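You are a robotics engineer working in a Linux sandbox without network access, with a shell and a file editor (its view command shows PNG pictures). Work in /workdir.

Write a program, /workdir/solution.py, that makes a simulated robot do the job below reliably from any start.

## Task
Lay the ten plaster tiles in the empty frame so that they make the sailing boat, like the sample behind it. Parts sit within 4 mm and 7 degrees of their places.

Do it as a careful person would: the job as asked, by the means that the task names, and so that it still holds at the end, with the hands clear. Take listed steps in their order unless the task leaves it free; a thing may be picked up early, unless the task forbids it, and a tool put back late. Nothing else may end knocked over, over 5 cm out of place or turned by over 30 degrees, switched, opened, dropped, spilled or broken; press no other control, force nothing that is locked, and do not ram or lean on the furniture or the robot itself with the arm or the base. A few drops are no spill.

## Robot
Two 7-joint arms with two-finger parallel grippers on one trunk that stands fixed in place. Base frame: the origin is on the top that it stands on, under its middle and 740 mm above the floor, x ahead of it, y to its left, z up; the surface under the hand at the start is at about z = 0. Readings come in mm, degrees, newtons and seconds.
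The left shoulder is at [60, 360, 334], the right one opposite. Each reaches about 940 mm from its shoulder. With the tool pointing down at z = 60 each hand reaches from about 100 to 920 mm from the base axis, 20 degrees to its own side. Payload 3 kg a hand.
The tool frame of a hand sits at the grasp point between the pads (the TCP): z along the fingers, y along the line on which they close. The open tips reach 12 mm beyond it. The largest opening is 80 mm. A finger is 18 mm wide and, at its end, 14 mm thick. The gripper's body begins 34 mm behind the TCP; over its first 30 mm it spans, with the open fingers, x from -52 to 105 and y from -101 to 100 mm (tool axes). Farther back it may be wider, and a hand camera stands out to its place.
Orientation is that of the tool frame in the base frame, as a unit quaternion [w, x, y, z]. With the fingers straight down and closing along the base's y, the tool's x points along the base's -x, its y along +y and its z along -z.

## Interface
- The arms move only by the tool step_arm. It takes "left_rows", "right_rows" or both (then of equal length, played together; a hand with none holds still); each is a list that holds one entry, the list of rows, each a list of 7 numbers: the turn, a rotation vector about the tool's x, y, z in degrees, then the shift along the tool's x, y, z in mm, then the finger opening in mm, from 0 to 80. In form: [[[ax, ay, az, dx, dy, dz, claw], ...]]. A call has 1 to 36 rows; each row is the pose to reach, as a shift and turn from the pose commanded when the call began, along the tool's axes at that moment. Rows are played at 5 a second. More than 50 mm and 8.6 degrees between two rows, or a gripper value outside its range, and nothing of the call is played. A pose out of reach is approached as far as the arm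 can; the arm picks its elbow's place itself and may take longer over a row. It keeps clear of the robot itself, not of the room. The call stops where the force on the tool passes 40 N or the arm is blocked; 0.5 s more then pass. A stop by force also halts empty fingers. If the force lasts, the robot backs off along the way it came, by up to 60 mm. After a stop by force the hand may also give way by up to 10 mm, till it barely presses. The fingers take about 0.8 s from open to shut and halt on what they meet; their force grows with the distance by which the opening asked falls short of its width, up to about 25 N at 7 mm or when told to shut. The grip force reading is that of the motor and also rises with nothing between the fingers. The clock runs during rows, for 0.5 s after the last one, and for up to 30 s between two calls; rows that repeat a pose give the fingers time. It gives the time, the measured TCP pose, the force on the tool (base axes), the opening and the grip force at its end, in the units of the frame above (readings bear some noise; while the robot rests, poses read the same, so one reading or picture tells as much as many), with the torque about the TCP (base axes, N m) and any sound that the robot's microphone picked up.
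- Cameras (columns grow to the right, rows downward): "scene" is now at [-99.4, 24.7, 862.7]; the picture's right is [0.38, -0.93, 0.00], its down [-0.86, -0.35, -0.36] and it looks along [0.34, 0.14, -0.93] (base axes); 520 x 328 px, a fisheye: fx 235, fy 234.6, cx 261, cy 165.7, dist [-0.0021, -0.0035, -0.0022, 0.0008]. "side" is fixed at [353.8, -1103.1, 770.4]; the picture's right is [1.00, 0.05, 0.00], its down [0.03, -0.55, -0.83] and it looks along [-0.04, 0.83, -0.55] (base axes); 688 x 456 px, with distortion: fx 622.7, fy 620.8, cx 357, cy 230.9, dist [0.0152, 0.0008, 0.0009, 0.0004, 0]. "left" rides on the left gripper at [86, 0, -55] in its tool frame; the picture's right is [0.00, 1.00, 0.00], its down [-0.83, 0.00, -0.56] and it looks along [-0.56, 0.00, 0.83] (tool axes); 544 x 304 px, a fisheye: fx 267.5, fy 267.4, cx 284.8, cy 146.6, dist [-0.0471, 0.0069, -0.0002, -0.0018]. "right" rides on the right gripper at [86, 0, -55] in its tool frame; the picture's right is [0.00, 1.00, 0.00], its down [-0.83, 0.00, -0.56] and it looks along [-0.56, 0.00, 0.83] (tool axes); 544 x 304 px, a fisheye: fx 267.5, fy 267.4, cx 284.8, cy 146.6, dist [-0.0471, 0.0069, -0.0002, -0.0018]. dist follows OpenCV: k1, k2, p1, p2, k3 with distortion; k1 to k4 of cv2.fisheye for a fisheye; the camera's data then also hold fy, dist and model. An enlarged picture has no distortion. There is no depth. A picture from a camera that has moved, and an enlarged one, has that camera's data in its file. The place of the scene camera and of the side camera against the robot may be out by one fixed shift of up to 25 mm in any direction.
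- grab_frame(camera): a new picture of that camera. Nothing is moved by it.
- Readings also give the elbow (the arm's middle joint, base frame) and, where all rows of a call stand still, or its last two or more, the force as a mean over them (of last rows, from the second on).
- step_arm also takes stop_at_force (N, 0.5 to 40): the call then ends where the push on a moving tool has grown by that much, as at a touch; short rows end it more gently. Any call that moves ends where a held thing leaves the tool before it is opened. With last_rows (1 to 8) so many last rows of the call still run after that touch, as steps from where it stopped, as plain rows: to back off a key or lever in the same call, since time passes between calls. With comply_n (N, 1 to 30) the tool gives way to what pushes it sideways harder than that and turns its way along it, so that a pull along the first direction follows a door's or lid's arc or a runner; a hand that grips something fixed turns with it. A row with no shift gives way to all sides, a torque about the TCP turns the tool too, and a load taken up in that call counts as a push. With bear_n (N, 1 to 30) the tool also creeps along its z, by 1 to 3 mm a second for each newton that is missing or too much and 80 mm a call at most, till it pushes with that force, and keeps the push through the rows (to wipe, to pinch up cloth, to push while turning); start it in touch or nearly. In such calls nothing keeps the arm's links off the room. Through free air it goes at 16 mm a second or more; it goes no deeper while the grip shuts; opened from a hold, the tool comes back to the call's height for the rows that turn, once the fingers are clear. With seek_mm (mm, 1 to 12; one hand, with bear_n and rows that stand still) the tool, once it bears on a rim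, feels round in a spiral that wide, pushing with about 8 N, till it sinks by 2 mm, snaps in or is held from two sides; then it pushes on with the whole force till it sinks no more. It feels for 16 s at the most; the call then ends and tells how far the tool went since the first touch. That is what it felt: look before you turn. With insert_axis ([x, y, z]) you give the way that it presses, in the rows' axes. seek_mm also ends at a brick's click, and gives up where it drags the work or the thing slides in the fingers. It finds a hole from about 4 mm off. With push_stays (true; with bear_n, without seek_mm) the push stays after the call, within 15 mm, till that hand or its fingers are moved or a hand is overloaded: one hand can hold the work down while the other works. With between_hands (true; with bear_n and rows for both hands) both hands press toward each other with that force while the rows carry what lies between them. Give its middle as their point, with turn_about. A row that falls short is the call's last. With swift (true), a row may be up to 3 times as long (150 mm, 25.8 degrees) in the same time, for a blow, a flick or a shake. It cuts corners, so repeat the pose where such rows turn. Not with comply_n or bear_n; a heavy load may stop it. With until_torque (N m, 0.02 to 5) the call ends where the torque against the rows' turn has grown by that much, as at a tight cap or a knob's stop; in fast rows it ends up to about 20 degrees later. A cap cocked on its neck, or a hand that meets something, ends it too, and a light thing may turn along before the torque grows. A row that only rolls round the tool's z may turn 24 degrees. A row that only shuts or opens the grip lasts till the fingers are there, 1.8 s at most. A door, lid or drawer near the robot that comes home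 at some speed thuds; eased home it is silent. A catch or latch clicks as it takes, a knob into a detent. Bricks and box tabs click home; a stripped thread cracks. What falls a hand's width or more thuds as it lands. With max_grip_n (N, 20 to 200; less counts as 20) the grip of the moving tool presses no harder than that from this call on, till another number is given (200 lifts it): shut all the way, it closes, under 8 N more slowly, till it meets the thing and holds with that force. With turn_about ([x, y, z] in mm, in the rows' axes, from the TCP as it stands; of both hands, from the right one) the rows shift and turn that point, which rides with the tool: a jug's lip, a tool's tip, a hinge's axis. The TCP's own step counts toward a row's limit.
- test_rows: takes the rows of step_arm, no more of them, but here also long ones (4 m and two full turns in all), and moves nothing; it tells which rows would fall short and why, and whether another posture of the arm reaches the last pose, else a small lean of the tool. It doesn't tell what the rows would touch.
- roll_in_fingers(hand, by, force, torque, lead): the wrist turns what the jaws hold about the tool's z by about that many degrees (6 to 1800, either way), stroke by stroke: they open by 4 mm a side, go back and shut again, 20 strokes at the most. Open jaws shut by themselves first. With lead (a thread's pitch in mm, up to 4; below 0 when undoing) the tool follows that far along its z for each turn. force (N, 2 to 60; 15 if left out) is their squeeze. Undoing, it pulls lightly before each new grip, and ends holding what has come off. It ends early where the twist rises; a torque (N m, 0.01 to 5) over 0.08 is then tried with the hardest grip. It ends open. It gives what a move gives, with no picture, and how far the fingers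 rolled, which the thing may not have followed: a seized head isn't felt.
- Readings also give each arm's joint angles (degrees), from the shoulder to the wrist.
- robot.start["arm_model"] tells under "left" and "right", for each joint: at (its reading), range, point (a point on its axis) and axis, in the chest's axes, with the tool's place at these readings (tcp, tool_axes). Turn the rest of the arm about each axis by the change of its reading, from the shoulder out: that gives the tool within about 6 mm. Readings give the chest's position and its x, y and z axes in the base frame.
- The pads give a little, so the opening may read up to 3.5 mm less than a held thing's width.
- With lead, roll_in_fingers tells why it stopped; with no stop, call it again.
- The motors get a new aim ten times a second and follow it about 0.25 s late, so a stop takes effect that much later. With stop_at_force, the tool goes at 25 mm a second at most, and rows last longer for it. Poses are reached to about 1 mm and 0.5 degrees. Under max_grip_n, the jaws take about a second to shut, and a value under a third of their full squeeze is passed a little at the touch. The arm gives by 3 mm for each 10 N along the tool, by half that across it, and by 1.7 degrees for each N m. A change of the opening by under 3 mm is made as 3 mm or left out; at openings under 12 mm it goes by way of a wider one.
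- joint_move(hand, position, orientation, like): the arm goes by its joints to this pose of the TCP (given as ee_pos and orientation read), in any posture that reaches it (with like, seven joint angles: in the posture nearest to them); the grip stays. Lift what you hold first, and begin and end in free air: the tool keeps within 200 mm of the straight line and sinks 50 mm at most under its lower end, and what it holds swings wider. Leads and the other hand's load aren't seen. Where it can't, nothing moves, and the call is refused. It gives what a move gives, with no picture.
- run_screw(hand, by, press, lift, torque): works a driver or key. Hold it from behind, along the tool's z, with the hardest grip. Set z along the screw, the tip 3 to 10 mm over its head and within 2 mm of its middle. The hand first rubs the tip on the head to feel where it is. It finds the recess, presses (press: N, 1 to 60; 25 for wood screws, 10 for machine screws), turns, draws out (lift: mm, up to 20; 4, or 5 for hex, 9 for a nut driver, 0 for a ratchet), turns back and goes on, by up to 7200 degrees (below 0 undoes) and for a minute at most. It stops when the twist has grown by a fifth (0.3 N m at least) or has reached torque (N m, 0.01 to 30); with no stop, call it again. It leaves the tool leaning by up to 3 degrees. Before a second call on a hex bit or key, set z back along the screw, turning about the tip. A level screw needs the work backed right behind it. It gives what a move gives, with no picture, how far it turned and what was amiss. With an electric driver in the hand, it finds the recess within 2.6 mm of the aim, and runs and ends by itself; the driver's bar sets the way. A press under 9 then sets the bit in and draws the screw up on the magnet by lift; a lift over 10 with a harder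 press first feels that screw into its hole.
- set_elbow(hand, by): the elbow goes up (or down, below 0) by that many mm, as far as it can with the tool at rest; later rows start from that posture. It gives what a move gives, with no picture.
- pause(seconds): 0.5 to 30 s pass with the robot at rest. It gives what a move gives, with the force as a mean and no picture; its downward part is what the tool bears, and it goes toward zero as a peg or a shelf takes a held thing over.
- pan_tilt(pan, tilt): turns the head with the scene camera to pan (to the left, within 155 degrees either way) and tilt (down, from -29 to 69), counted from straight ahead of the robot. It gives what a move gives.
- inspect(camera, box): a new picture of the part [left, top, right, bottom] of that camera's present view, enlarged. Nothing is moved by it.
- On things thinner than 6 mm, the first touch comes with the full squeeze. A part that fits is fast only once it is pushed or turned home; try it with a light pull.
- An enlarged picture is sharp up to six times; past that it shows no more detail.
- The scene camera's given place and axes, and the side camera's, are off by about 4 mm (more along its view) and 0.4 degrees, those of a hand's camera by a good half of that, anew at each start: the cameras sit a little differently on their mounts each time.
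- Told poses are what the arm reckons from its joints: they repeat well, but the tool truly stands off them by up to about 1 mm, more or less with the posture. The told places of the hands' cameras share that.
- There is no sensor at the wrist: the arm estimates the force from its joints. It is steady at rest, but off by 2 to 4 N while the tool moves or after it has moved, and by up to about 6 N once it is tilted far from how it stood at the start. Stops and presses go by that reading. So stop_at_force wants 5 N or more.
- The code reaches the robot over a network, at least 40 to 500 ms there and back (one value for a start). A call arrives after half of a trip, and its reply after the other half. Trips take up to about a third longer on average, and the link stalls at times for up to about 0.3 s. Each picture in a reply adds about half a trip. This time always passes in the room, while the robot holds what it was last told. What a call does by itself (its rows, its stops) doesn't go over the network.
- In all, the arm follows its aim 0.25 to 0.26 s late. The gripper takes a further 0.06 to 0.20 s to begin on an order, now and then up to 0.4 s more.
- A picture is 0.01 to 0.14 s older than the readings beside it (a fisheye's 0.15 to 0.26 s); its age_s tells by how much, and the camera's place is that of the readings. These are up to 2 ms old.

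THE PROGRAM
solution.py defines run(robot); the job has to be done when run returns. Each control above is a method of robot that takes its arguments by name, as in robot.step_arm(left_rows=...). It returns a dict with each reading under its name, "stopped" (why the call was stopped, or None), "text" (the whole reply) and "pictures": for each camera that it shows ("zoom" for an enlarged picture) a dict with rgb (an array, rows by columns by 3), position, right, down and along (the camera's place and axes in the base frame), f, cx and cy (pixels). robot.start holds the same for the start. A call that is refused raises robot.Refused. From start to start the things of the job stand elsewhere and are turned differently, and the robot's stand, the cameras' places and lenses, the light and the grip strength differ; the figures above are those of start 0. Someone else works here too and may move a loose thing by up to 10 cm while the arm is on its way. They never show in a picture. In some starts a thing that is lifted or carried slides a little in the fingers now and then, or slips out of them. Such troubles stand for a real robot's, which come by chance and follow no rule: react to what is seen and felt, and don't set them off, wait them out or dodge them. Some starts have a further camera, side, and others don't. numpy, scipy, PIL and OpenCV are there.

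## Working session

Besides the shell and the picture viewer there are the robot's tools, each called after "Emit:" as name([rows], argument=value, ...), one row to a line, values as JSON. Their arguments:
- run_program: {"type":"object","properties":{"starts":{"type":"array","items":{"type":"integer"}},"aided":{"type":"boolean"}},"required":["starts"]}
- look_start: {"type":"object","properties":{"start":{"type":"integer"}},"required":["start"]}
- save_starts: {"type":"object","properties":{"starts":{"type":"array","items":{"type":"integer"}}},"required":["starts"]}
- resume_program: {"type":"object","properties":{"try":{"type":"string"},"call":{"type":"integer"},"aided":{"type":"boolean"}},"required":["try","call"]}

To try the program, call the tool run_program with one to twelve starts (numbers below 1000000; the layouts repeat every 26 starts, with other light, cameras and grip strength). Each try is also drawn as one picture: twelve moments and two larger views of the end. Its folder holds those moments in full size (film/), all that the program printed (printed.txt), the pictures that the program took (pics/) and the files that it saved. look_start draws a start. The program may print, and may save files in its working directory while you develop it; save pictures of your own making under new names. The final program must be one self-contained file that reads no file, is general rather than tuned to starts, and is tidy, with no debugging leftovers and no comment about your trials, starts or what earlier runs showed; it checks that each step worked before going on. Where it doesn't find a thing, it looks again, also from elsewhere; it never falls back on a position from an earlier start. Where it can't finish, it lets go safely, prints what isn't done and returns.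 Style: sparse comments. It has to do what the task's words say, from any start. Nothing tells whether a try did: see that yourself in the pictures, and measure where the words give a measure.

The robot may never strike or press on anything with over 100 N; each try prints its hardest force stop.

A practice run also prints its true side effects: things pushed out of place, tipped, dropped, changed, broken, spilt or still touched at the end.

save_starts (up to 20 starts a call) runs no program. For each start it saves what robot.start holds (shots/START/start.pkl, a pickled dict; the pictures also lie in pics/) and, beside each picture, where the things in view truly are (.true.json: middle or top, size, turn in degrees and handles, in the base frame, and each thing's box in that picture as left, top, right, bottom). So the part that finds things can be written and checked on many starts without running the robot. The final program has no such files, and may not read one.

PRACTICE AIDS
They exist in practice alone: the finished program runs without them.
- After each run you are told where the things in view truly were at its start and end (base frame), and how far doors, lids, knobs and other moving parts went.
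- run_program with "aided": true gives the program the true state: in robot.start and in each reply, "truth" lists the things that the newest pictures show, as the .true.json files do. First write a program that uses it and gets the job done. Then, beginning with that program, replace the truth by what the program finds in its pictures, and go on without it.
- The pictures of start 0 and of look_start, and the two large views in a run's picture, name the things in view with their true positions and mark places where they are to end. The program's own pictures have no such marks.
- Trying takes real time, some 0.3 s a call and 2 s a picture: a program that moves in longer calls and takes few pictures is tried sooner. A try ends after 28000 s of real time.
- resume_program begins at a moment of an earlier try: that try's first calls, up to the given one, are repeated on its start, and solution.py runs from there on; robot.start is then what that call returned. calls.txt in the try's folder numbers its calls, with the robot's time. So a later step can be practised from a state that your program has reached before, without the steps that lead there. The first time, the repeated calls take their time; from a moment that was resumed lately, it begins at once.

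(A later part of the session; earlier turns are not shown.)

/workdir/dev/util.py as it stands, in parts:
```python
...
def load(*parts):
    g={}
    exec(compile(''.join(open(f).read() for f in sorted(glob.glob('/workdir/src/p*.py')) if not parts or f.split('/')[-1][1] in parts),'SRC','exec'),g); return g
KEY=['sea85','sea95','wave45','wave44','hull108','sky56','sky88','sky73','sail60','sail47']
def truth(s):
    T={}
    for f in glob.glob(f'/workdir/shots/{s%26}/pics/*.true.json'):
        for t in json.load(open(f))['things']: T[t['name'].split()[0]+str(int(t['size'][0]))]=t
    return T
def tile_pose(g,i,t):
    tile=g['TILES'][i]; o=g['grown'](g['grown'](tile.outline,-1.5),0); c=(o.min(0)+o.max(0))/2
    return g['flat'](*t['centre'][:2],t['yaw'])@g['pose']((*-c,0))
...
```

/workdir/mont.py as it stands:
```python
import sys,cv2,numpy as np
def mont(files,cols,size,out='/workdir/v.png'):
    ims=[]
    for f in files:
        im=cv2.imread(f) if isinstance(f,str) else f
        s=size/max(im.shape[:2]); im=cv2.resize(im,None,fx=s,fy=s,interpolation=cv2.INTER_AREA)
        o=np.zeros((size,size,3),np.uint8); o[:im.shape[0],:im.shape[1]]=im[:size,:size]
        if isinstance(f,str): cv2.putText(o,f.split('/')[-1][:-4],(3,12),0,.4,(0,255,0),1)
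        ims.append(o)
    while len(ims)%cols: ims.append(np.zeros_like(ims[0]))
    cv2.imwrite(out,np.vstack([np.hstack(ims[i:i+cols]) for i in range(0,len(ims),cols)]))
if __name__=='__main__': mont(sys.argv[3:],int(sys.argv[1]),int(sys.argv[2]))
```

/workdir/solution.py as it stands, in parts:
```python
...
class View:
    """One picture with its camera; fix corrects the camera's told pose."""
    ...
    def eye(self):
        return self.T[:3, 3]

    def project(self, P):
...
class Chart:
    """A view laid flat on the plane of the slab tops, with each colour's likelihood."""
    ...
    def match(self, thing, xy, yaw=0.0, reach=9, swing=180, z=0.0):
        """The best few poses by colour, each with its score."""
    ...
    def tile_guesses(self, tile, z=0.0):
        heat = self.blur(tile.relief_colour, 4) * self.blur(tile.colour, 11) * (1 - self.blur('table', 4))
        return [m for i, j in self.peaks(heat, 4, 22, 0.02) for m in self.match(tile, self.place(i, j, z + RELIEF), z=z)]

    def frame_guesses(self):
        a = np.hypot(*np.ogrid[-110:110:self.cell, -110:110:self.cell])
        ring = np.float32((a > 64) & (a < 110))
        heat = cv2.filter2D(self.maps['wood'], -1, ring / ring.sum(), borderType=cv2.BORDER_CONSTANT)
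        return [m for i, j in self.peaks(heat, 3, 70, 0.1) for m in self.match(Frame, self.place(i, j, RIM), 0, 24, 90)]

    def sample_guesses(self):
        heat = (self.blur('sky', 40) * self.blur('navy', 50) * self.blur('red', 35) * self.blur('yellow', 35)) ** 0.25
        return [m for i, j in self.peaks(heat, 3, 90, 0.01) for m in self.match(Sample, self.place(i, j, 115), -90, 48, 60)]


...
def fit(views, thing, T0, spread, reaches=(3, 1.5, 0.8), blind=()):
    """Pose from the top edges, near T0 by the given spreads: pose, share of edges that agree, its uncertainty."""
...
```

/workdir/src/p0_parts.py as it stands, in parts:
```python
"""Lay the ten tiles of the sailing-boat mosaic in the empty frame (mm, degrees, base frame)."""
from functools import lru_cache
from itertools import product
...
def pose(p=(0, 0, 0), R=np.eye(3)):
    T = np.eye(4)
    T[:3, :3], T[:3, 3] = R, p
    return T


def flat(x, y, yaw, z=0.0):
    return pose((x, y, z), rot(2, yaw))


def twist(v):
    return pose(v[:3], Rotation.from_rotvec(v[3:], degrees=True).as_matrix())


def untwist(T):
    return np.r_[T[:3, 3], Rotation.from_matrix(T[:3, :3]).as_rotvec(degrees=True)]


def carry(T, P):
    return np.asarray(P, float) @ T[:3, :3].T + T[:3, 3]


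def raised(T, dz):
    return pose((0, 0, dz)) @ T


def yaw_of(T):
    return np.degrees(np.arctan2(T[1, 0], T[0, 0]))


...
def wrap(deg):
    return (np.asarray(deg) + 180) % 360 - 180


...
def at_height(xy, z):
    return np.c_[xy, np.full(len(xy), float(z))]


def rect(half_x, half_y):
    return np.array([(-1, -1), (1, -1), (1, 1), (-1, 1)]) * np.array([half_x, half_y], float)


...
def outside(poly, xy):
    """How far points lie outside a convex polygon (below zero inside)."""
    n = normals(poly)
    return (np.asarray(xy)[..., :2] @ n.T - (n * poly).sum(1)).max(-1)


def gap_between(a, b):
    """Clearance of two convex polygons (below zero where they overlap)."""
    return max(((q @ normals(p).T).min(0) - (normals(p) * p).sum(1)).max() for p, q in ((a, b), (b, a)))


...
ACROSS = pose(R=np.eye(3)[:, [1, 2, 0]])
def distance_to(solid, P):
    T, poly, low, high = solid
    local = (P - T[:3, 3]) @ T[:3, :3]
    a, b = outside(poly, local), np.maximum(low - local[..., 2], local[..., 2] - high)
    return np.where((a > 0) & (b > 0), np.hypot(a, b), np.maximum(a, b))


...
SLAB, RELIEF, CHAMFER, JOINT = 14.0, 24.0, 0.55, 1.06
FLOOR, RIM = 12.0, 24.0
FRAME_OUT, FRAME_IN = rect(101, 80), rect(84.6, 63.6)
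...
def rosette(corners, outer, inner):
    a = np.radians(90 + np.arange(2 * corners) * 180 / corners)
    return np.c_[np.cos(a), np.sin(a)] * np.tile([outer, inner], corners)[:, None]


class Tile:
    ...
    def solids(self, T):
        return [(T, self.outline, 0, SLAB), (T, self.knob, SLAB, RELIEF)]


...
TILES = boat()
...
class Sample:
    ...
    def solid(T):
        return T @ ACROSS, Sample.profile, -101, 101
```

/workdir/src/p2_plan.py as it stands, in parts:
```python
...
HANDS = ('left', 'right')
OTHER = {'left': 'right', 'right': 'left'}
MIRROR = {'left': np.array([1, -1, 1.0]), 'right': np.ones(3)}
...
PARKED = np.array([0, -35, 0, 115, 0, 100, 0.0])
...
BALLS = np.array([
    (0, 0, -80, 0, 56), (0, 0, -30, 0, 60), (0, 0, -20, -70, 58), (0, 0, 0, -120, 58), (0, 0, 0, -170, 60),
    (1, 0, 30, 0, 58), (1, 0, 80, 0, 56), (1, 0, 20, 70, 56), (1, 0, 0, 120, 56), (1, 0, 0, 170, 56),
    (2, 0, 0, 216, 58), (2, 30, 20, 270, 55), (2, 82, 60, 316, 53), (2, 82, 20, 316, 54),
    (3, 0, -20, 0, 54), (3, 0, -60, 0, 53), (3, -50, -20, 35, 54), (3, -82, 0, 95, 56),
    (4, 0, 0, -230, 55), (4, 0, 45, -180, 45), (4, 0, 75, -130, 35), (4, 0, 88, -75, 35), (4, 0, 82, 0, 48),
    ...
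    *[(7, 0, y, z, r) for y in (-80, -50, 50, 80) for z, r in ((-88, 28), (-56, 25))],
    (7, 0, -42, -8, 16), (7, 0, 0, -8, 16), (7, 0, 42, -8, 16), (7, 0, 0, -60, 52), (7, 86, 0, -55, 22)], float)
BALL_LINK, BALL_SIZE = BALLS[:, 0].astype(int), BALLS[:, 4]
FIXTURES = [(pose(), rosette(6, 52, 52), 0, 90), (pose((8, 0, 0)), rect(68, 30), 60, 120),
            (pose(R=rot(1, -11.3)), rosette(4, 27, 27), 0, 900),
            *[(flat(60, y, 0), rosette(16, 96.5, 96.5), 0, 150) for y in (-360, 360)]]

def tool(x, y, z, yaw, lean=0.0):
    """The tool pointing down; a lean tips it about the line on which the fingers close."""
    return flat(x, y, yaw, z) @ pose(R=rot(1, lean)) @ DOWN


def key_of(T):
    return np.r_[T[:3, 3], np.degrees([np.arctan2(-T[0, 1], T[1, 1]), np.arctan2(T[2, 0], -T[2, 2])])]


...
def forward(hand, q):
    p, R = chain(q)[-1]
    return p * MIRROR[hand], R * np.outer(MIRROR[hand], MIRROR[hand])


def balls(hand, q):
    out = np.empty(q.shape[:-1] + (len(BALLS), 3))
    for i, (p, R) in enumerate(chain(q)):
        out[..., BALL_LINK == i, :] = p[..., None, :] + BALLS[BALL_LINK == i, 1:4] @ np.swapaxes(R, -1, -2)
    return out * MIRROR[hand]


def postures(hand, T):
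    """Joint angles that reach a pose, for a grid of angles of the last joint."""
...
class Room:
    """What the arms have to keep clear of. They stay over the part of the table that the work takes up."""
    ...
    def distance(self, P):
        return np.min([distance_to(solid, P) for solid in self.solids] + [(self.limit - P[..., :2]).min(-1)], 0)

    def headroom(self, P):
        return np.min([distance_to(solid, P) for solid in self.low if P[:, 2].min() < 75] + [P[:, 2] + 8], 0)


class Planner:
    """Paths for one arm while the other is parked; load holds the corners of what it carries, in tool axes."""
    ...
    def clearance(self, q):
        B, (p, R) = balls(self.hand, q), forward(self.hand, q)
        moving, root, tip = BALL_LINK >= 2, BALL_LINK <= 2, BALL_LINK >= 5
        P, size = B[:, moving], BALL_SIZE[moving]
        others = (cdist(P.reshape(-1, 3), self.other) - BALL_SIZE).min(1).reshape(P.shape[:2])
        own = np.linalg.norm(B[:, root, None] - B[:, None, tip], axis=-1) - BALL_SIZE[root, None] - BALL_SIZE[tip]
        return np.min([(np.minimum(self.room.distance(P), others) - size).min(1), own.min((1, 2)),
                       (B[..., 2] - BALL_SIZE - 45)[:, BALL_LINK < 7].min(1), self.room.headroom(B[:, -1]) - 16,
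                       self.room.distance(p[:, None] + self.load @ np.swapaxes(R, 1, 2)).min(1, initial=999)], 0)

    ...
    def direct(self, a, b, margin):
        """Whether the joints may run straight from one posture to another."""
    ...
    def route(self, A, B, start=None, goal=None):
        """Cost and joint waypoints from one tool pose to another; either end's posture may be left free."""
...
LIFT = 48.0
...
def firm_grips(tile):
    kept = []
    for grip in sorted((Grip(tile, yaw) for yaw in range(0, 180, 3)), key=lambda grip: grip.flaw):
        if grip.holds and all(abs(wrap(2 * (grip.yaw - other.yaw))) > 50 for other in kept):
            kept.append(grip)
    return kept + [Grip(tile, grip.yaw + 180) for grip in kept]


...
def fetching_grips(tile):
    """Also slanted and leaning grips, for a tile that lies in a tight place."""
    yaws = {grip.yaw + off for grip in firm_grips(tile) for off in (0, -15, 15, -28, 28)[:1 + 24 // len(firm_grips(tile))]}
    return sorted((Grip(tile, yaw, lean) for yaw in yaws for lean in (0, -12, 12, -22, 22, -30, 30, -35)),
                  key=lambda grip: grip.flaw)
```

View /workdir/v.png

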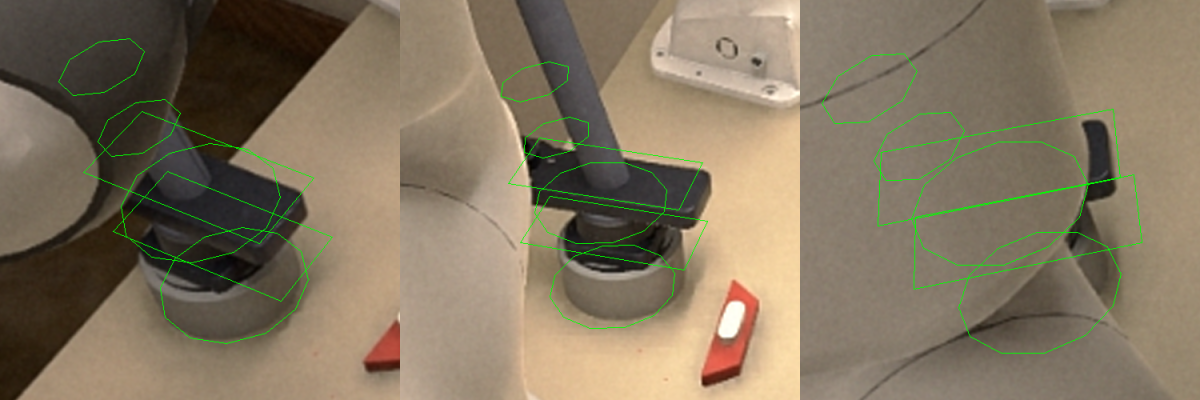

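```bash
cd /workdir && sed -i 's/(pose(R=rot(1, -11.3)), rosette(4, 27, 27), 0, 900)/(pose((12, 0, 0), rot(1, -6.8)), rosette(4, 27, 27), 0, 900)/' src/p2_plan.py && cat > t10.py <<'E'
import sys; sys.path.insert(0,'dev')
from util import *
g=load('0','1','2'); globals().update(g)
for s,i in ((8,5),(21,3),(4,0),(5,3),(10,4),(17,5),(20,4)):
    T=truth(s); room=Room(); S=T.get('sample202',{'centre':[600,80],'yaw':-90})
    room.solids.append(Sample.solid(flat(*S['centre'][:2],S['yaw'])))
    P=[tile_pose(g,i,T[k]) for i,k in enumerate(KEY)]; tile=TILES[i]
    room.low=[(p,t.outline,0,24) for p,t in zip(P,TILES) if t is not tile]+[(flat(*T['plaque202']['centre'][:2],T['plaque202']['yaw']),FRAME_OUT,0,24)]
    c=[]
    for h,gr in product(HANDS,fetching_grips(tile)):
        pl=Planner(room,h); r=[]
        for dz in (0,48):
            q=postures(h,raised(P[i]@gr.T,dz))
            if not len(q): break
            cl=pl.clearance(q); r.append((cl.max(),q[cl.argmax()],dz))
        else:
            cl,q,dz=min(r,key=lambda m:m[0]); B=balls(h,q); mv=BALL_LINK>=2
            D=np.array([distance_to(s,B)-BALL_SIZE for s in room.solids]+[(cdist(B,pl.other)-BALL_SIZE).min(1)-BALL_SIZE]); D[:,~mv]=999
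            a,b=np.unravel_index(D.argmin(),D.shape)
            c.append((round(cl,1),h,gr.yaw,round(key_of(gr.T)[4]),dz,round(D.min(),1),a,BALLS[b].astype(int).tolist(),round(room.headroom(B[-1:])[0]-16)))
    print(s,i,P[i][:2,3].round())
    for m in sorted(c,reverse=True)[:4]: print('   ',*m)
E
python t10.py
```

```text
8 5 [ 149. -259.]
    11.4 left 255 -30 0 16.5 3 [7, 0, 0, -60, 52] 11
    11.0 left 195 -35 0 11.0 3 [7, 0, -42, -8, 16] 17
    9.9 left 195 -30 0 9.9 3 [7, 0, -42, -8, 16] 25
    9.4 left 255 -35 0 10.7 6 [4, 0, 82, 0, 48] 9
21 3 [164. 274.]
    11.7 right 267 -22 0 12.0 4 [7, 0, 0, -60, 52] 12
    11.0 right 252 -22 48 11.0 4 [7, 0, 0, -60, 52] 88
    10.9 right 288 -22 0 11.4 4 [7, 0, 0, -60, 52] 11
    10.9 right 273 -22 0 12.1 4 [7, 0, 0, -60, 52] 11
4 0 [181. 306.]
    17.3 right 75 -35 0 19.2 4 [7, 0, 42, -8, 16] 17
    15.1 right 75 -30 48 15.1 4 [7, 0, 0, -60, 52] 74
    9.2 right 62 -35 48 9.2 4 [7, 0, 42, -8, 16] 55
    8.4 right 90 -22 48 8.4 4 [7, 0, 0, -60, 52] 88
5 3 [157. 274.]
    15.8 right 252 -35 0 15.8 4 [7, 0, -42, -8, 16] 17
    14.1 right 237 -30 48 14.1 4 [7, 0, 0, -60, 52] 74
    13.3 right 237 -35 0 19.0 4 [7, 0, 0, -60, 52] 13
    12.0 right 252 -30 48 12.0 4 [7, 0, 0, -60, 52] 74
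10 4 [ 167. -258.]
    13.0 left 118 -12 48 13.0 3 [7, 0, 0, -60, 52] 104
    12.5 left 105 -12 0 12.5 3 [7, 0, 0, -60, 52] 25
    11.5 left 152 -12 48 11.5 3 [7, 0, 0, -60, 52] 104
    11.0 left 90 -12 48 11.0 3 [7, 0, 0, -60, 52] 104
17 5 [ 150. -250.]
    14.8 left 105 -22 0 14.8 3 [7, 0, 0, -60, 52] 23
    14.7 left 105 -30 0 20.0 3 [7, 0, -42, -8, 16] 15
    14.5 left 118 -22 0 16.9 3 [7, 0, 0, -60, 52] 14
    12.6 left 105 -35 0 21.1 3 [7, 0, -42, -8, 16] 13
20 4 [106. -47.]
    16.2 right 90 -35 0 16.2 1 [7, 0, 0, -60, 52] 17
    16.2 left 90 -35 0 16.2 1 [7, 0, 0, -60, 52] 17
    11.2 right 90 -30 0 11.2 1 [7, 0, 0, -60, 52] 24
    11.2 left 90 -30 0 11.2 1 [7, 0, 0, -60, 52] 24
```

```bash
cd /workdir && sed -i 's/rosette(16, 96.5, 96.5)/rosette(16, 95, 95)/; s/self.room.headroom(B\[:, -1\]) - 16/self.room.headroom(B[:, -1]) - 13/; s/(7, 0, -42, -8, 16), (7, 0, 0, -8, 16), (7, 0, 42, -8, 16)/(7, 0, -38, -8, 14), (7, 0, 0, -8, 14), (7, 0, 38, -8, 14)/' src/p2_plan.py && cat > src/p3_arms.py <<'E'


# ---------------------------------------------------------------- the robot

class Trouble(Exception):
    """A step did not work."""


class Arms:
    """The robot's readings, moves and pictures."""

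    def __init__(self, robot):
        self.robot, self.now, self.room = robot, robot.start, Room()
        self.aim = {hand: self.at(hand) for hand in HANDS}
        self.opening = dict.fromkeys(HANDS, 80.0)
        self.fix = {camera: np.eye(4) for camera in (*HANDS, 'scene')}
        self.lens = {camera: self.picture(camera) for camera in HANDS}
        self.mount = {hand: np.linalg.inv(self.at(hand)) @ self.lens[hand].told for hand in HANDS}

    def at(self, hand):
        w, x, y, z = self.now[hand + '_orientation']
        return pose(self.now[hand + '_ee_pos'], Rotation.from_quat([x, y, z, w]).as_matrix())

    def joints(self, hand):
        return np.array(self.now[hand + '_joint angles'], float)

    def gap(self, hand):
        return self.now[hand + '_finger_gap']

    def planner(self, hand, load=()):
        return Planner(self.room, hand, load, self.joints(OTHER[hand]))

    def step(self, hand, *poses, opening=None, pace=25.0, rest=1, **options):
        """Short straight moves through the poses; tells whether the last one was reached."""
        if opening is not None:
            self.opening[hand] = float(np.clip(opening, 0, 80))
        ends = [np.zeros(6)] + [untwist(np.linalg.inv(self.aim[hand]) @ T) for T in poses]
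        rows = []
        for a, b in zip(ends, ends[1:]):
            count = max(np.linalg.norm((b - a)[:3]) / pace, np.linalg.norm((b - a)[3:]) / 6, 1)
            rows += list(np.linspace(a, b, int(np.ceil(count)) + 1)[1:])
        rows = [[*map(float, np.roll(row, 3)), self.opening[hand]] for row in rows + ends[-1:] * rest]
        if len(rows) > 36:
            raise Trouble('too far for a short move')
        self.now = self.robot.step_arm(**{hand + '_rows': [rows]}, **options)
        self.aim[hand] = self.aim[hand] @ twist(ends[-1])
        short = untwist(np.linalg.inv(self.aim[hand]) @ self.at(hand))
        reached = not self.now['stopped'] and np.linalg.norm(short[:3]) < 2.5 and np.linalg.norm(short[3:]) < 1.5
        if not reached:
            self.aim[hand] = self.at(hand)
        return reached

    def jaws(self, hand, opening):
        self.step(hand, opening=opening, rest=3)

    def rise(self, hand, z, **options):
        return self.step(hand, raised(self.aim[hand], max(0, z - self.aim[hand][2, 3])), **options)

    def swing(self, hand, q, T=None):
        T = pose(*forward(hand, q)) if T is None else T
        x, y, z, w = map(float, Rotation.from_matrix(T[:3, :3]).as_quat())
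        try:
            self.now = self.robot.joint_move(hand=hand, position=T[:3, 3].tolist(), orientation=[w, x, y, z], like=q.tolist())
        except self.robot.Refused as refusal:
            raise Trouble(f'move refused: {refusal}')
        self.aim[hand] = self.at(hand) if self.now['stopped'] else T
        if self.now['stopped']:
            raise Trouble(f'move stopped: {self.now["stopped"]}')

    def travel(self, hand, T, goal=None, load=()):
        """Go to a pose through free air, with the other arm out of the way."""
        self.park(OTHER[hand])
        _, stops = self.planner(hand, load).route(self.at(hand), T, self.joints(hand), goal)
        if stops is None:
            raise Trouble('no free way')
        for q in stops[1:]:
            self.swing(hand, q)

    def park(self, hand):
        if np.abs(self.joints(hand) - PARKED).max() < 6:
            return
        planner = self.planner(hand)
        if planner.direct(self.joints(hand), PARKED, 40):
            return self.swing(hand, PARKED)
        _, stops = planner.route(self.at(hand), pose(*forward(hand, PARKED)), self.joints(hand), PARKED)
        if stops is None:
            raise Trouble('no free way to the side')
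        for q in stops[1:]:
            self.swing(hand, q)

    def fingers(self, hand):
        """The fingers and the gripper's body, as things that hide the view."""
        T, g = self.at(hand) @ ACROSS, self.gap(hand) / 2
        finger = np.array([(g - 1.5, -36), (g + 28, -36), (g + 16, 13), (g - 1.5, 13)])
        return [(T, finger, -11, 11), (T, finger[::-1] * (-1, 1), -11, 11), (T, rect(104, 33) - (0, 66), -27, 27)]

    def picture(self, camera):
        return View(self.robot.grab_frame(camera=camera)['pictures'][camera], self.fix[camera])

    def close_up(self, camera, points):
        """An enlarged picture of the part of the view that holds the points."""
        lens = self.lens[camera]
        if camera in HANDS:
            lens.T = self.at(camera) @ self.mount[camera]
        uv, size = lens.project(points), np.array(lens.rgb.shape[1::-1])
        low = np.clip(uv.min(0), 0, size - 60)
        high = np.clip(uv.max(0), low + 60, size)
        reply = self.robot.inspect(camera=camera, box=[int(v) for v in (*low, *high)])
        return View(reply['pictures']['zoom'], self.fix[camera])


def around(T, radius):
    return np.vstack([at_height(rosette(6, radius, radius) + T[:2, 3], T[2, 3] + z) for z in (0, RELIEF)])
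E
cat > src/p4_job.py <<'E'


# ---------------------------------------------------------------- the job

ON_TABLE = (3, 3, 0.4, 0.1, 0.1, 5)
ORDER = [TILES[i] for i in (5, 2, 0, 1, 3, 7, 6, 4, 9, 8)]


def offset(A, B):
    """Distance and angle between two poses."""
    v = untwist(np.linalg.inv(A) @ B)
    return np.linalg.norm(v[:3]), np.linalg.norm(v[3:])


def best_fit(view, thing, guesses, spread, reaches, blind=()):
    """The guess whose colours and edges agree best with the picture: quality, pose."""
    best = 0.0, None
    for score, T in sorted(guesses, key=lambda m: -m[0])[:6]:
        if score ** 0.5 > best[0]:
            T, share, _ = fit([view], thing, T, spread, reaches, blind)
            best = max(best, (score ** 0.5 * share, T), key=lambda m: m[0])
    return best


class Job:
    def __init__(self, robot):
        self.robot, self.arms = robot, Arms(robot)
        self.room = self.arms.room
        self.frame = self.sample = self.hand = self.held = None
        self.loose, self.laid = {}, {}
        self.calibrated, self.failed = set(), Counter()

    # What stands where.

    def places(self):
        return {**self.loose, **{tile: self.frame @ T for tile, T in self.laid.items()}}

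    def blind(self, hand=None, but=None, near=None):
        solids = [Sample.solid(self.sample)] + (self.arms.fingers(hand) if hand else [])
        return solids + [solid for tile, T in self.places().items() for solid in tile.solids(T)
                         if tile is not but and near is not None and np.linalg.norm(T[:2, 3] - near[:2, 3]) < 130]

    def update_room(self, but=None):
        self.room.solids = FIXTURES + [Sample.solid(self.sample)]
        self.room.low = [(self.frame, FRAME_OUT, 0, FLOOR + RELIEF)]
        self.room.low += [(T, tile.outline, 0, RELIEF) for tile, T in self.loose.items() if tile is not but]

    def scene_views(self):
        for hand in HANDS:
            self.arms.park(hand)
        self.robot.pan_tilt(pan=0, tilt=68)
        self.robot.pause(seconds=0.5)
        self.arms.lens['scene'] = self.arms.picture('scene')
        return [self.arms.close_up('scene', at_height(rect(340, 270) + (370, y), 0)) for y in (-280, 70, 420)]

    def find_sample(self, views):
        guesses = [m for view in views for m in Chart(view, (300, -400), (950, 550), 2.5).sample_guesses()]
        score, self.sample = max(guesses, key=lambda m: m[0], default=(0, None))
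        if score < 0.05:
            raise Trouble('the sample is not in sight')

    def find_frame(self, views, blind):
        found = [best_fit(view, Frame, Chart(view, (40, -400), (620, 500), 2.5, blind).frame_guesses(),
                          (8, 8, 15, 0.3, 0.3, 4), (8, 4, 2), blind) for view in views]
        quality, T = max(found, key=lambda m: m[0])
        if quality < 0.35:
            raise Trouble('the frame is not in sight')
        upright = yaw_of(self.sample if self.frame is None else self.frame)
        return flat(*T[:2, 3], upright + wrap(2 * (yaw_of(T) - upright)) / 2, T[2, 3])

    def find_tiles(self, views, tiles, blind):
        """Note where the pictures show these tiles; a place goes to the tile that fits it best."""
        found = []
        for view in views:
            chart = Chart(view, (30, -620), (660, 720), 1.5, blind)
            found += [(*best_fit(view, tile, chart.tile_guesses(tile), ON_TABLE, (4, 2, 1.5), blind), tile) for tile in tiles]
        for quality, T, tile in sorted(found, key=lambda m: -m[0]):
            free = quality > 0.45 and all(offset(T, other)[0] > 22 for other in self.places().values())
            if free and tile not in self.loose:
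                self.loose[tile] = T

    def missing(self):
        return [tile for tile in TILES if tile not in self.places()]

    def search(self, views=None):
        """Look for the tiles whose places aren't known: from the head, then with each hand from above."""
        self.find_tiles(views or self.scene_views(), self.missing(), self.blind())
        for turn, hand in product((10, -25, 40), HANDS):
            if self.missing():
                self.arms.park(OTHER[hand])
                self.arms.park(hand)
                self.arms.swing(hand, np.array([turn / 3, -25, 0, 125, 0, 122, turn], float))
                self.arms.jaws(hand, 80)
                views = [self.arms.close_up(hand, around(flat(*np.array([270, -y]) * MIRROR[hand][:2], 0), 250)) for y in (400, 150)]
                self.find_tiles(views, self.missing(), self.blind(hand))
                self.arms.swing(hand, PARKED)

    def survey(self):
        for hand in HANDS:
            self.arms.rise(hand, 380)
            self.arms.swing(hand, PARKED)
        views = self.scene_views()
        self.find_sample(views)
        seen = self.find_frame(views, self.blind())
        self.frame = raised(seen, -seen[2, 3])
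        self.update_room()
        for hand in HANDS:
            self.calibrate(hand)
        shift = pose(self.frame[:3, 3] - seen[:3, 3])
        for view in views:
            view.T = shift @ view.T
        self.arms.fix['scene'] = np.linalg.inv(views[0].told) @ views[0].T
        self.find_sample(views)
        self.search(views)
        self.room.limit = np.array([self.sample[0, 3] + 150, max([510] + [T[1, 3] + 150 for T in self.loose.values()])])

    def over_frame(self, hand):
        """Easy poses from which the hand camera shows the frame, from different sides."""
        planner, found = self.arms.planner(hand), []
        for yaw in range(0, 360, 30):
            options = [flat(*self.frame[:2, 3], yaw) @ tool(ahead, 0, z, 0) for ahead, z in product((-20, 20), (130, 180))]
            found.append(min(((planner.ease(T), yaw, T) for T in options), key=lambda m: m[0]))
        chosen = []
        for ease, yaw, T in sorted(found, key=lambda m: m[0]):
            if ease < np.inf and all(abs(wrap(yaw - other)) > 80 for other, _ in chosen):
                chosen.append((yaw, T))
        return [T for _, T in chosen]

    def calibrate(self, hand):
        """Find how the hand camera really sits, from views of the frame."""
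        told, seen = [], []
        for T in self.over_frame(hand)[:3]:
            self.arms.travel(hand, T)
            self.arms.step(hand, opening=80)
            view, blind = self.arms.close_up(hand, around(self.frame, 150)), self.blind(hand)
            guesses = Chart(view, self.frame[:2, 3] - 190, self.frame[:2, 3] + 190, 2.0, blind).match(
                Frame, self.frame[:2, 3], yaw_of(self.frame), 36, 8)
            quality, T = best_fit(view, Frame, guesses, (5, 5, 4, 0.7, 0.7, 3), (6, 3, 1.5, 0.8), blind)
            if quality > 0.4:
                told.append(view.told)
                seen.append(np.linalg.inv(view.T) @ T)
                self.frame = flat(*T[:2, 3], yaw_of(T))
        if len(seen) < 2:
            raise Trouble(f'the {hand} camera does not show the frame')
        corners = at_height(FRAME_OUT, RIM)

        def misses(x):
            frame = self.frame @ flat(*x[6:])
            return np.r_[np.ravel([carry(a @ twist(x[:6]) @ b, corners) - carry(frame, corners) for a, b in zip(told, seen)]),
                         x[:6] / (5, 5, 5, 0.5, 0.5, 0.5)]

        x = least_squares(misses, np.zeros(9), loss='soft_l1').x
        self.arms.fix[hand], self.frame = twist(x[:6]), self.frame @ flat(*x[6:])
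        note('calibrated', hand, x, np.abs(misses(x)).max(), len(seen))

    # Choosing how to move a tile.

    def stances(self, tile, T, grips):
        """The hands and grips that can take a tile at this pose or set it down there, each with its awkwardness."""
        found = {}
        for hand, grip in product(HANDS, grips):
            planner = Planner(self.room, hand, grip.load)
            strain = planner.ease(T @ grip.T)
            if strain < np.inf:
                strain += planner.ease(self.hover(T) @ grip.T)
            if strain < np.inf:
                found[hand, grip] = strain / 2 + grip.flaw + 2 * self.failed[tile, hand, grip]
        return found

    @staticmethod
    def hover(T):
        return flat(*T[:2, 3], yaw_of(T), max(LIFT, T[2, 3] + 30))

    def crowding(self, tile, grip, T):
        """How far the fingers stay from the reliefs of the other tiles."""
        fingers = grip.fingers(T, 2.5)
        return min((gap_between(fingers, carry(at, at_height(other.knob, 0))[:, :2])
                    for other, at in self.places().items() if other is not tile), default=99)

    def carries(self, tile, offers, tries=8):
        """The best of the offers (awkwardness, hand, grip, target) for which there is a way."""
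        found = []
        for strain, hand, grip, target in sorted(offers, key=lambda m: m[0])[:tries]:
            A, B = self.hover(self.loose[tile]) @ grip.T, self.hover(target) @ grip.T
            cost, stops = Planner(self.room, hand, grip.load).route(A, B)
            if stops is not None:
                found.append((strain + cost / 200 + 0.7 * (hand != self.hand), hand, grip, stops[0], target))
            if len(found) == 2:
                break
        return min(found, key=lambda m: m[0])[1:] if found else None

    def ways_home(self, tile, T):
        home = self.frame @ tile.home
        grips = {grip: self.crowding(tile, grip, home) for grip in firm_grips(tile)}
        place = self.stances(tile, home, [grip for grip in grips if grips[grip] > -1])
        pick = self.stances(tile, T, {grip for _, grip in place})
        return [(pick[hand, grip] + place[hand, grip] - grip.flaw + max(0, 2.5 - grips[grip]), hand, grip, home)
                for hand, grip in place if (hand, grip) in pick]

    def free_spots(self, tile):
        others = [carry(T, at_height(other.outline, 0))[:, :2] for other, T in self.loose.items() if other is not tile]
        others.append(carry(self.frame, at_height(FRAME_OUT, 0))[:, :2])
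        spots = np.array(list(product(range(190, 471, 35), range(-315, 316, 35))), float)
        spots = spots[np.min([outside(poly, spots) for poly in others], 0) > max(tile.size, 45) + 12]
        spots = spots[self.room.distance(at_height(spots, 60)) > 110]
        return spots[np.argsort(np.linalg.norm(spots - self.loose[tile][:2, 3], axis=1) + 0.8 * np.abs(spots[:, 1]))]

    def plan(self, tile):
        """Hand, grip, posture and target for the tile's next move, and whether that move takes it home."""
        self.update_room(tile)
        T = self.loose[tile]
        way = self.carries(tile, self.ways_home(tile, T))
        if way:
            return (*way, True)
        pick = self.stances(tile, T, firm_grips(tile)) or self.stances(tile, T, fetching_grips(tile))
        pick = sorted(pick.items(), key=lambda m: m[1])[:4]
        for xy in self.free_spots(tile)[:24:2] if pick else ():
            offers = []
            for turn in (0, 45, -45, 90, -90):
                spot = flat(*xy, yaw_of(T) + turn)
                onward = min((m[0] for m in self.ways_home(tile, spot)), default=np.inf)
                offers += [(strain + onward + Planner(self.room, hand, grip.load).ease(spot @ grip.T) + abs(turn) / 90, hand, grip, spot)
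                           for (hand, grip), strain in pick if onward < np.inf]
            way = self.carries(tile, [m for m in offers if m[0] < np.inf], 4)
            if way:
                return (*way, False)
        raise Trouble('no way to take it')

    # Moving a tile.

    def look_at(self, hand, tile):
        """Find a loose tile again from close by."""
        T = self.loose[tile]
        view, blind = self.arms.close_up(hand, around(T, tile.size + 40)), self.blind(hand)
        chart = Chart(view, T[:2, 3] - 130, T[:2, 3] + 130, 1.0, blind)
        guesses = chart.match(tile, T[:2, 3], yaw_of(T), 12, 20, T[2, 3]) + chart.tile_guesses(tile, T[2, 3])
        quality, seen = best_fit(view, tile, guesses, ON_TABLE, (3, 1.5, 0.8), blind)
        note('look', tile.name, quality, None if seen is None else untwist(np.linalg.inv(T) @ seen))
        if quality < 0.35:
            del self.loose[tile]
            raise Trouble('it is no longer there')
        self.loose[tile] = flat(*seen[:2, 3], yaw_of(seen), T[2, 3])
        return offset(T, self.loose[tile])

    def pick(self, hand, tile, grip):
        arms, G = self.arms, self.loose[tile] @ grip.T
        if not arms.step(hand, raised(G, LIFT - 8), raised(G, 15), opening=grip.width + 22):
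            raise Trouble('the hand did not get to it')
        arms.step(hand, G, pace=5, stop_at_force=8)
        if offset(G, arms.at(hand))[0] > 3:
            raise Trouble('the fingers met something')
        arms.jaws(hand, 0)
        note('grip', arms.gap(hand), grip.width, untwist(np.linalg.inv(G) @ arms.at(hand)), arms.now[hand + '_contact_force'])
        self.held = np.linalg.inv(arms.at(hand)) @ self.loose[tile]
        self.width = arms.gap(hand)
        if not grip.width - 7 < self.width < grip.width + 5:
            raise Trouble('the fingers did not close on its relief')
        arms.step(hand, raised(self.hover(self.loose[tile]), 1) @ np.linalg.inv(self.held), pace=15)
        self.check_grip(hand)
        del self.loose[tile]

    def check_grip(self, hand):
        if self.arms.gap(hand) < self.width - 6:
            self.held = None
            raise Trouble('it slipped out')

    def sight(self, hand, tile, with_frame, first):
        """Measure how the tile sits in the fingers, and the frame in the same pictures."""
        arms = self.arms
        self.check_grip(hand)
        T = arms.at(hand) @ self.held
        views = [arms.close_up(hand, around(T, tile.size + (25 if first else 8)))]
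        reaches = (4, 2, 1, 0.7) if first else (1.5, 0.8, 0.6)
        seen, share, doubt = fit(views, tile, T, (3, 3, 0.6, 2, 2, 5), reaches, arms.fingers(hand))
        note('held', share, untwist(np.linalg.inv(T) @ seen), doubt)
        if share < 0.5:
            raise Trouble('it is not seen in the fingers')
        self.held = np.linalg.inv(arms.at(hand)) @ seen
        if with_frame:
            blind = self.blind(hand, near=self.frame) + tile.solids(seen)
            F, share, doubt = fit(views + [arms.picture(hand)], Frame, self.frame, (2, 2, 0.5, 0.15, 0.15, 1), reaches, blind)
            note('frame', share, untwist(np.linalg.inv(self.frame) @ F), doubt)
            if share < 0.4:
                raise Trouble('the frame is not where it was')
            self.frame = F

    def release(self, hand):
        arms = self.arms
        arms.jaws(hand, self.width + 6)
        self.held = None
        arms.step(hand, raised(arms.aim[hand], 14), pace=7, rest=0)
        arms.rise(hand, 85, opening=80)

    def set_down(self, hand, tile, spot):
        arms = self.arms
        self.sight(hand, tile, False, True)
        G = spot @ np.linalg.inv(self.held)
        arms.step(hand, raised(G, LIFT - 5), raised(G, 6))
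        arms.step(hand, raised(G, -0.3), pace=4, stop_at_force=8)
        self.loose[tile] = spot
        self.release(hand)

    def insert(self, hand, tile):
        arms = self.arms

        def above(z):
            return raised(self.frame @ tile.home, z) @ np.linalg.inv(self.held)

        self.sight(hand, tile, True, True)
        for _ in range(3):
            arms.step(hand, above(30), above(17), pace=12, rest=2)
            self.sight(hand, tile, True, False)
            note('before', untwist(np.linalg.inv(above(17)) @ arms.at(hand)))
            arms.step(hand, above(16), above(-0.7), pace=4, stop_at_force=9)
            depth = (np.linalg.inv(self.frame @ tile.home) @ arms.at(hand) @ self.held)[2, 3]
            note('down', depth, untwist(np.linalg.inv(above(0)) @ arms.at(hand)), arms.now['stopped'], arms.now[hand + '_contact_force'])
            if depth < 2:
                self.laid[tile] = tile.home
                return self.release(hand)
            arms.step(hand, above(30))
        raise Trouble('it does not go in')

    def verify(self, hand, tile):
        arms, home = self.arms, self.frame @ tile.home
        view = arms.close_up(hand, around(self.frame, 140))
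        self.frame, share, _ = fit([view], Frame, self.frame, (2, 2, 0.5, 0.15, 0.15, 1), (2, 1, 0.7), self.blind(hand, near=home))
        T, agree, _ = fit([view], tile, self.frame @ tile.home, (2, 2, 0.5, 0.5, 0.5, 3), (2, 1, 0.7), self.blind(hand, tile, home))
        self.laid[tile] = np.linalg.inv(self.frame) @ T
        note('verify', share, agree, untwist(np.linalg.inv(tile.home) @ self.laid[tile]))

    def lay(self, tile):
        arms = self.arms
        for _ in range(5):
            hand, grip, posture, target, home = self.plan(tile)
            note('plan', tile.name, hand, grip.yaw, key_of(grip.T)[4], posture, home, target[:2, 3])
            self.hand = hand
            arms.travel(hand, self.hover(self.loose[tile]) @ grip.T, posture)
            arms.step(hand, opening=80, rest=1)
            shift, turn = self.look_at(hand, tile)
            if shift > 6 or turn > 6:
                continue
            self.pick(hand, tile, grip)
            arms.travel(hand, self.hover(target) @ np.linalg.inv(self.held), load=grip.load)
            if home:
                self.insert(hand, tile)
                return self.verify(hand, tile)
            self.set_down(hand, tile, target)

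    def run(self):
        self.survey()
        note('survey', [tile.name for tile in self.missing()])
        for tile in ORDER:
            self.lay(tile)
        for hand in HANDS:
            self.arms.park(hand)


def run(robot):
    Job(robot).run()
E
sed -i 's/^from functools import lru_cache/from collections import Counter\nfrom functools import lru_cache/' src/p0_parts.py
cat > dev/tail.py <<'E'


import time as _time, traceback as _tb
np.set_printoptions(precision=2, suppress=True, linewidth=220)
_log = None
_state = {'n': 0, 'pics': 0, 't': 0}
def note(*a):
    global _log
    if _log is None: _log = open('log.txt', 'w')
    print(f"[{_state['n']} p{_state['pics']} {_state['t']:.0f}s]", *[round(float(v), 2) if isinstance(v, (float, np.floating)) else v for v in a], file=_log, flush=True)
class _Spy:
    def __init__(s, r): s._r = r; s.start = r.start; s.Refused = r.Refused
    def __getattr__(s, name):
        def call(**k):
            _state['n'] += 1
            try: r = getattr(s._r, name)(**k)
            except s.Refused as e:
                note('REFUSED', name, e); raise
            _state['pics'] += len(r.get('pictures') or {}); _state['t'] = r.get('time', _state['t'])
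            if r.get('stopped'): note('STOPPED', name, r['stopped'])
            if 'sound' in r or 'thud' in r['text']: note('SOUND', r.get('sound'), r['text'][-200:])
            if name == 'joint_move':
                d = np.abs(np.array(r[k['hand'] + '_joint angles']) - k['like']).max()
                if d > 6: note('posture off', np.array(r[k['hand'] + '_joint angles']), np.array(k['like']))
            return r
        return call
_run = run
def run(robot):
    try: _run(_Spy(robot))
    except Exception:
        note(_tb.format_exc()); print(_tb.format_exc()[-600:])
E
cat > build.sh <<'E'
cd /workdir; cat src/p*.py dev/tail.py > solution.py; python -c "import ast;ast.parse(open('solution.py').read())" && wc -l solution.py
E
sh build.sh
```

```text
1237 solution.py
```

Emit:
run_program(starts=[13])

```text
start 13: the program ran to its end; ended at 32 s after 24 calls; force stops 0; side effects: none; picture: runs/012_start13/film.png
truly, at the start (base frame, mm): plaque frame middle [276.0, 108.0, 12.0], turned -80.0 degrees; sea tile middle [325.0, 443.0, 12.0], turned 86.0 degrees; sea tile middle [503.0, -58.0, 12.0], turned -81.0 degrees; wave tile middle [489.0, -169.0, 12.0], turned 93.0 degrees; wave tile middle [255.0, 449.0, 12.0], turned -91.0 degrees; hull tile middle [222.0, -171.0, 12.0], turned 78.0 degrees; sail tile middle [330.0, -143.0, 12.0], turned 24.0 degrees; sail tile middle [448.0, 338.0, 12.0], turned 151.0 degrees; sky tile middle [241.0, -315.0, 12.0], turned 8.0 degrees; sky tile middle [413.0, 483.0, 12.0], turned 52.0 degrees; sky tile middle [227.0, 311.0, 12.0], turned -54.0 degrees; sample plaque middle [572.0, 158.0, 93.0], turned -118.0 degrees; art brush middle [703.0, -375.0, 125.0], turned 5.0 degrees; art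 brush middle [710.0, -385.0, 126.0], turned 8.0 degrees; art brush middle [705.0, -402.0, 126.0], turned -41.0 degrees; art brush middle [695.0, -408.0, 126.0], turned -72.0 degrees
truly, at the end (base frame, mm): plaque frame middle [276.0, 108.0, 12.0], turned -80.0 degrees; sea tile middle [325.0, 443.0, 12.0], turned 86.0 degrees; sea tile middle [503.0, -58.0, 12.0], turned -81.0 degrees; wave tile middle [489.0, -169.0, 12.0], turned 93.0 degrees; wave tile middle [255.0, 449.0, 12.0], turned -91.0 degrees; hull tile middle [222.0, -171.0, 12.0], turned 78.0 degrees; sail tile middle [330.0, -143.0, 12.0], turned 24.0 degrees; sail tile middle [448.0, 338.0, 12.0], turned 151.0 degrees; sky tile middle [241.0, -315.0, 12.0], turned 8.0 degrees; sky tile middle [413.0, 483.0, 12.0], turned 52.0 degrees; sky tile middle [227.0, 311.0, 12.0], turned -54.0 degrees; sample plaque middle [572.0, 158.0, 93.0], turned -118.0 degrees
Traceback (most recent call last):
  File "solution.py", line 1235, in run
    try: _run(_Spy(robot))
         ~~~~^^^^^^^^^^^^^
  File "solution.py", line 1206, in run
    Job(robot).run()
    ~~~~~~~~~~~~~~^^
  File "solution.py", line 1197, in run
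    self.survey()
    ~~~~~~~~~~~^^
  File "solution.py", line 955, in survey
    self.calibrate(hand)
    ~~~~~~~~~~~~~~^^^^^^
  File "solution.py", line 991, in calibrate
    raise Trouble(f'the {hand} camera does not show the frame')
<run_path>.Trouble: the right camera does not show the frame
```

```bash
cd /workdir && wc -l src/*; head -3 runs/012_start13/log.txt; ls runs/012_start13/pics | grep png; cat runs/012_start13/calls.txt | cut -c1-100 | tail -16; python mont.py 4 390 runs/012_start13/pics/*zoom*.png
```

```text
  233 src/p0_parts.py
  247 src/p1_vision.py
  254 src/p2_plan.py
  113 src/p3_arms.py
  359 src/p4_job.py
 1206 total
[24 p9 32s] calibrated left [-0.69 -0.39 -0.67 -0.08  0.05  0.04  0.52  0.15 -0.02] 0.62 3
[24 p9 32s] Traceback (most recent call last):
  File "solution.py", line 1235, in run
000_left.png
000_right.png
000_scene.png
000_side.png
001_left.png
002_right.png
010_scene.png
011_zoom.png
012_zoom.png
013_zoom.png
016_zoom.png
022_zoom.png
029_zoom.png
9 9.8 s grab_frame
10 10.1 s inspect
11 10.4 s inspect
12 10.6 s inspect
13 14.0 s joint_move
14 14.8 s step_arm
15 15.0 s inspect
16 19.0 s joint_move
17 20.5 s joint_move
18 21.4 s step_arm
19 21.5 s inspect
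20 25.6 s joint_move
21 29.4 s joint_move
22 30.8 s joint_move
23 31.6 s step_arm
24 31.8 s inspect
```

View /workdir/v.png

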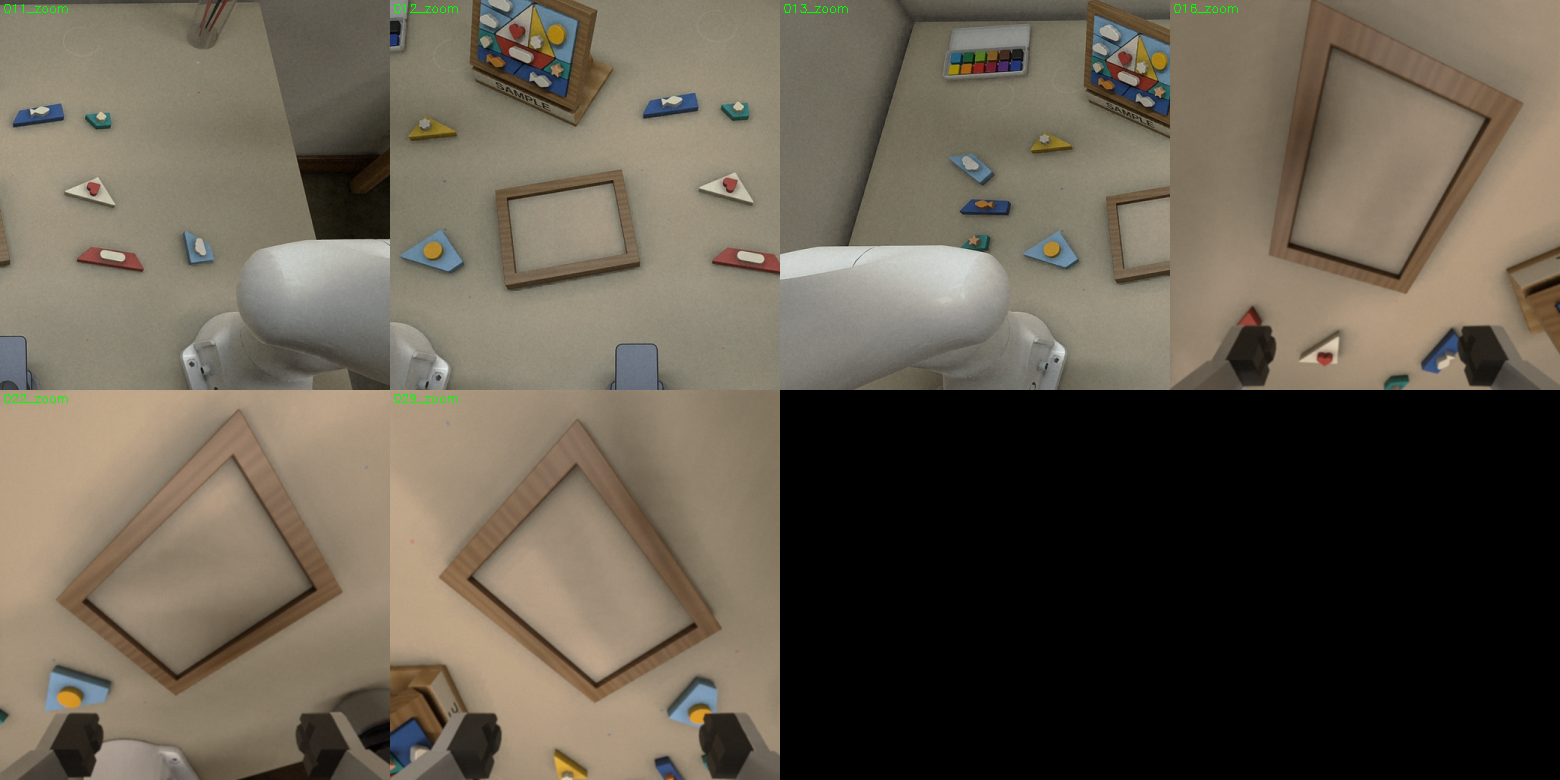

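```bash
cd /workdir && sed -i 's/planner, found = self.arms.planner(hand), \[\]/planner, found = Planner(self.room, hand), []/; s/product((-20, 20), (130, 180))/product((-35, 0), (130, 170))/' src/p4_job.py && sh build.sh
```

```text
1237 solution.py
```

Emit:
run_program(starts=[13])

```text
start 13: the program ran to its end; ended at 84 s after 50 calls; force stops 0; side effects: bt sky a is still touched; picture: runs/013_start13/film.png
truly, at the start (base frame, mm): plaque frame middle [276.0, 108.0, 12.0], turned -80.0 degrees; sea tile middle [325.0, 443.0, 12.0], turned 86.0 degrees; sea tile middle [503.0, -58.0, 12.0], turned -81.0 degrees; wave tile middle [489.0, -169.0, 12.0], turned 93.0 degrees; wave tile middle [255.0, 449.0, 12.0], turned -91.0 degrees; hull tile middle [222.0, -171.0, 12.0], turned 78.0 degrees; sail tile middle [330.0, -143.0, 12.0], turned 24.0 degrees; sail tile middle [448.0, 338.0, 12.0], turned 151.0 degrees; sky tile middle [241.0, -315.0, 12.0], turned 8.0 degrees; sky tile middle [413.0, 483.0, 12.0], turned 52.0 degrees; sky tile middle [227.0, 311.0, 12.0], turned -54.0 degrees; sample plaque middle [572.0, 158.0, 93.0], turned -118.0 degrees; art brush middle [703.0, -375.0, 125.0], turned 5.0 degrees; art brush middle [710.0, -385.0, 126.0], turned 8.0 degrees; art brush middle [705.0, -402.0, 126.0], turned -41.0 degrees; art brush middle [695.0, -408.0, 126.0], turned -72.0 degrees
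truly, at the end (base frame, mm): plaque frame middle [276.0, 108.0, 12.0], turned -80.0 degrees; sea tile middle [325.0, 443.0, 12.0], turned 86.0 degrees; sea tile middle [503.0, -58.0, 12.0], turned -81.0 degrees; wave tile middle [489.0, -169.0, 12.0], turned 93.0 degrees; wave tile middle [255.0, 449.0, 12.0], turned -91.0 degrees; hull tile middle [222.0, -171.0, 12.0], turned 78.0 degrees; sail tile middle [330.0, -143.0, 12.0], turned 24.0 degrees; sail tile middle [448.0, 338.0, 12.0], turned 151.0 degrees; sky tile middle [258.0, -98.0, 61.0], turned -32.0 degrees; sky tile middle [413.0, 483.0, 12.0], turned 52.0 degrees; sky tile middle [227.0, 311.0, 12.0], turned -54.0 degrees; sample plaque middle [572.0, 158.0, 93.0], turned -118.0 degrees
y", line 1206, in run
    Job(robot).run()
    ~~~~~~~~~~~~~~^^
  File "solution.py", line 1200, in run
    self.lay(tile)
    ~~~~~~~~^^^^^^
  File "solution.py", line 1190, in lay
    arms.travel(hand, self.hover(target) @ np.linalg.inv(self.held), load=grip.load)
    ~~~~~~~~~~~^^^^^^^^^^^^^^^^^^^^^^^^^^^^^^^^^^^^^^^^^^^^^^^^^^^^^^^^^^^^^^^^^^^^^
  File "solution.py", line 811, in travel
    self.swing(hand, q)
    ~~~~~~~~~~^^^^^^^^^
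  File "solution.py", line 799, in swing
    raise Trouble(f'move refused: {refusal}')
<run_path>.Trouble: move refused: it found no way there; nothing moved
```

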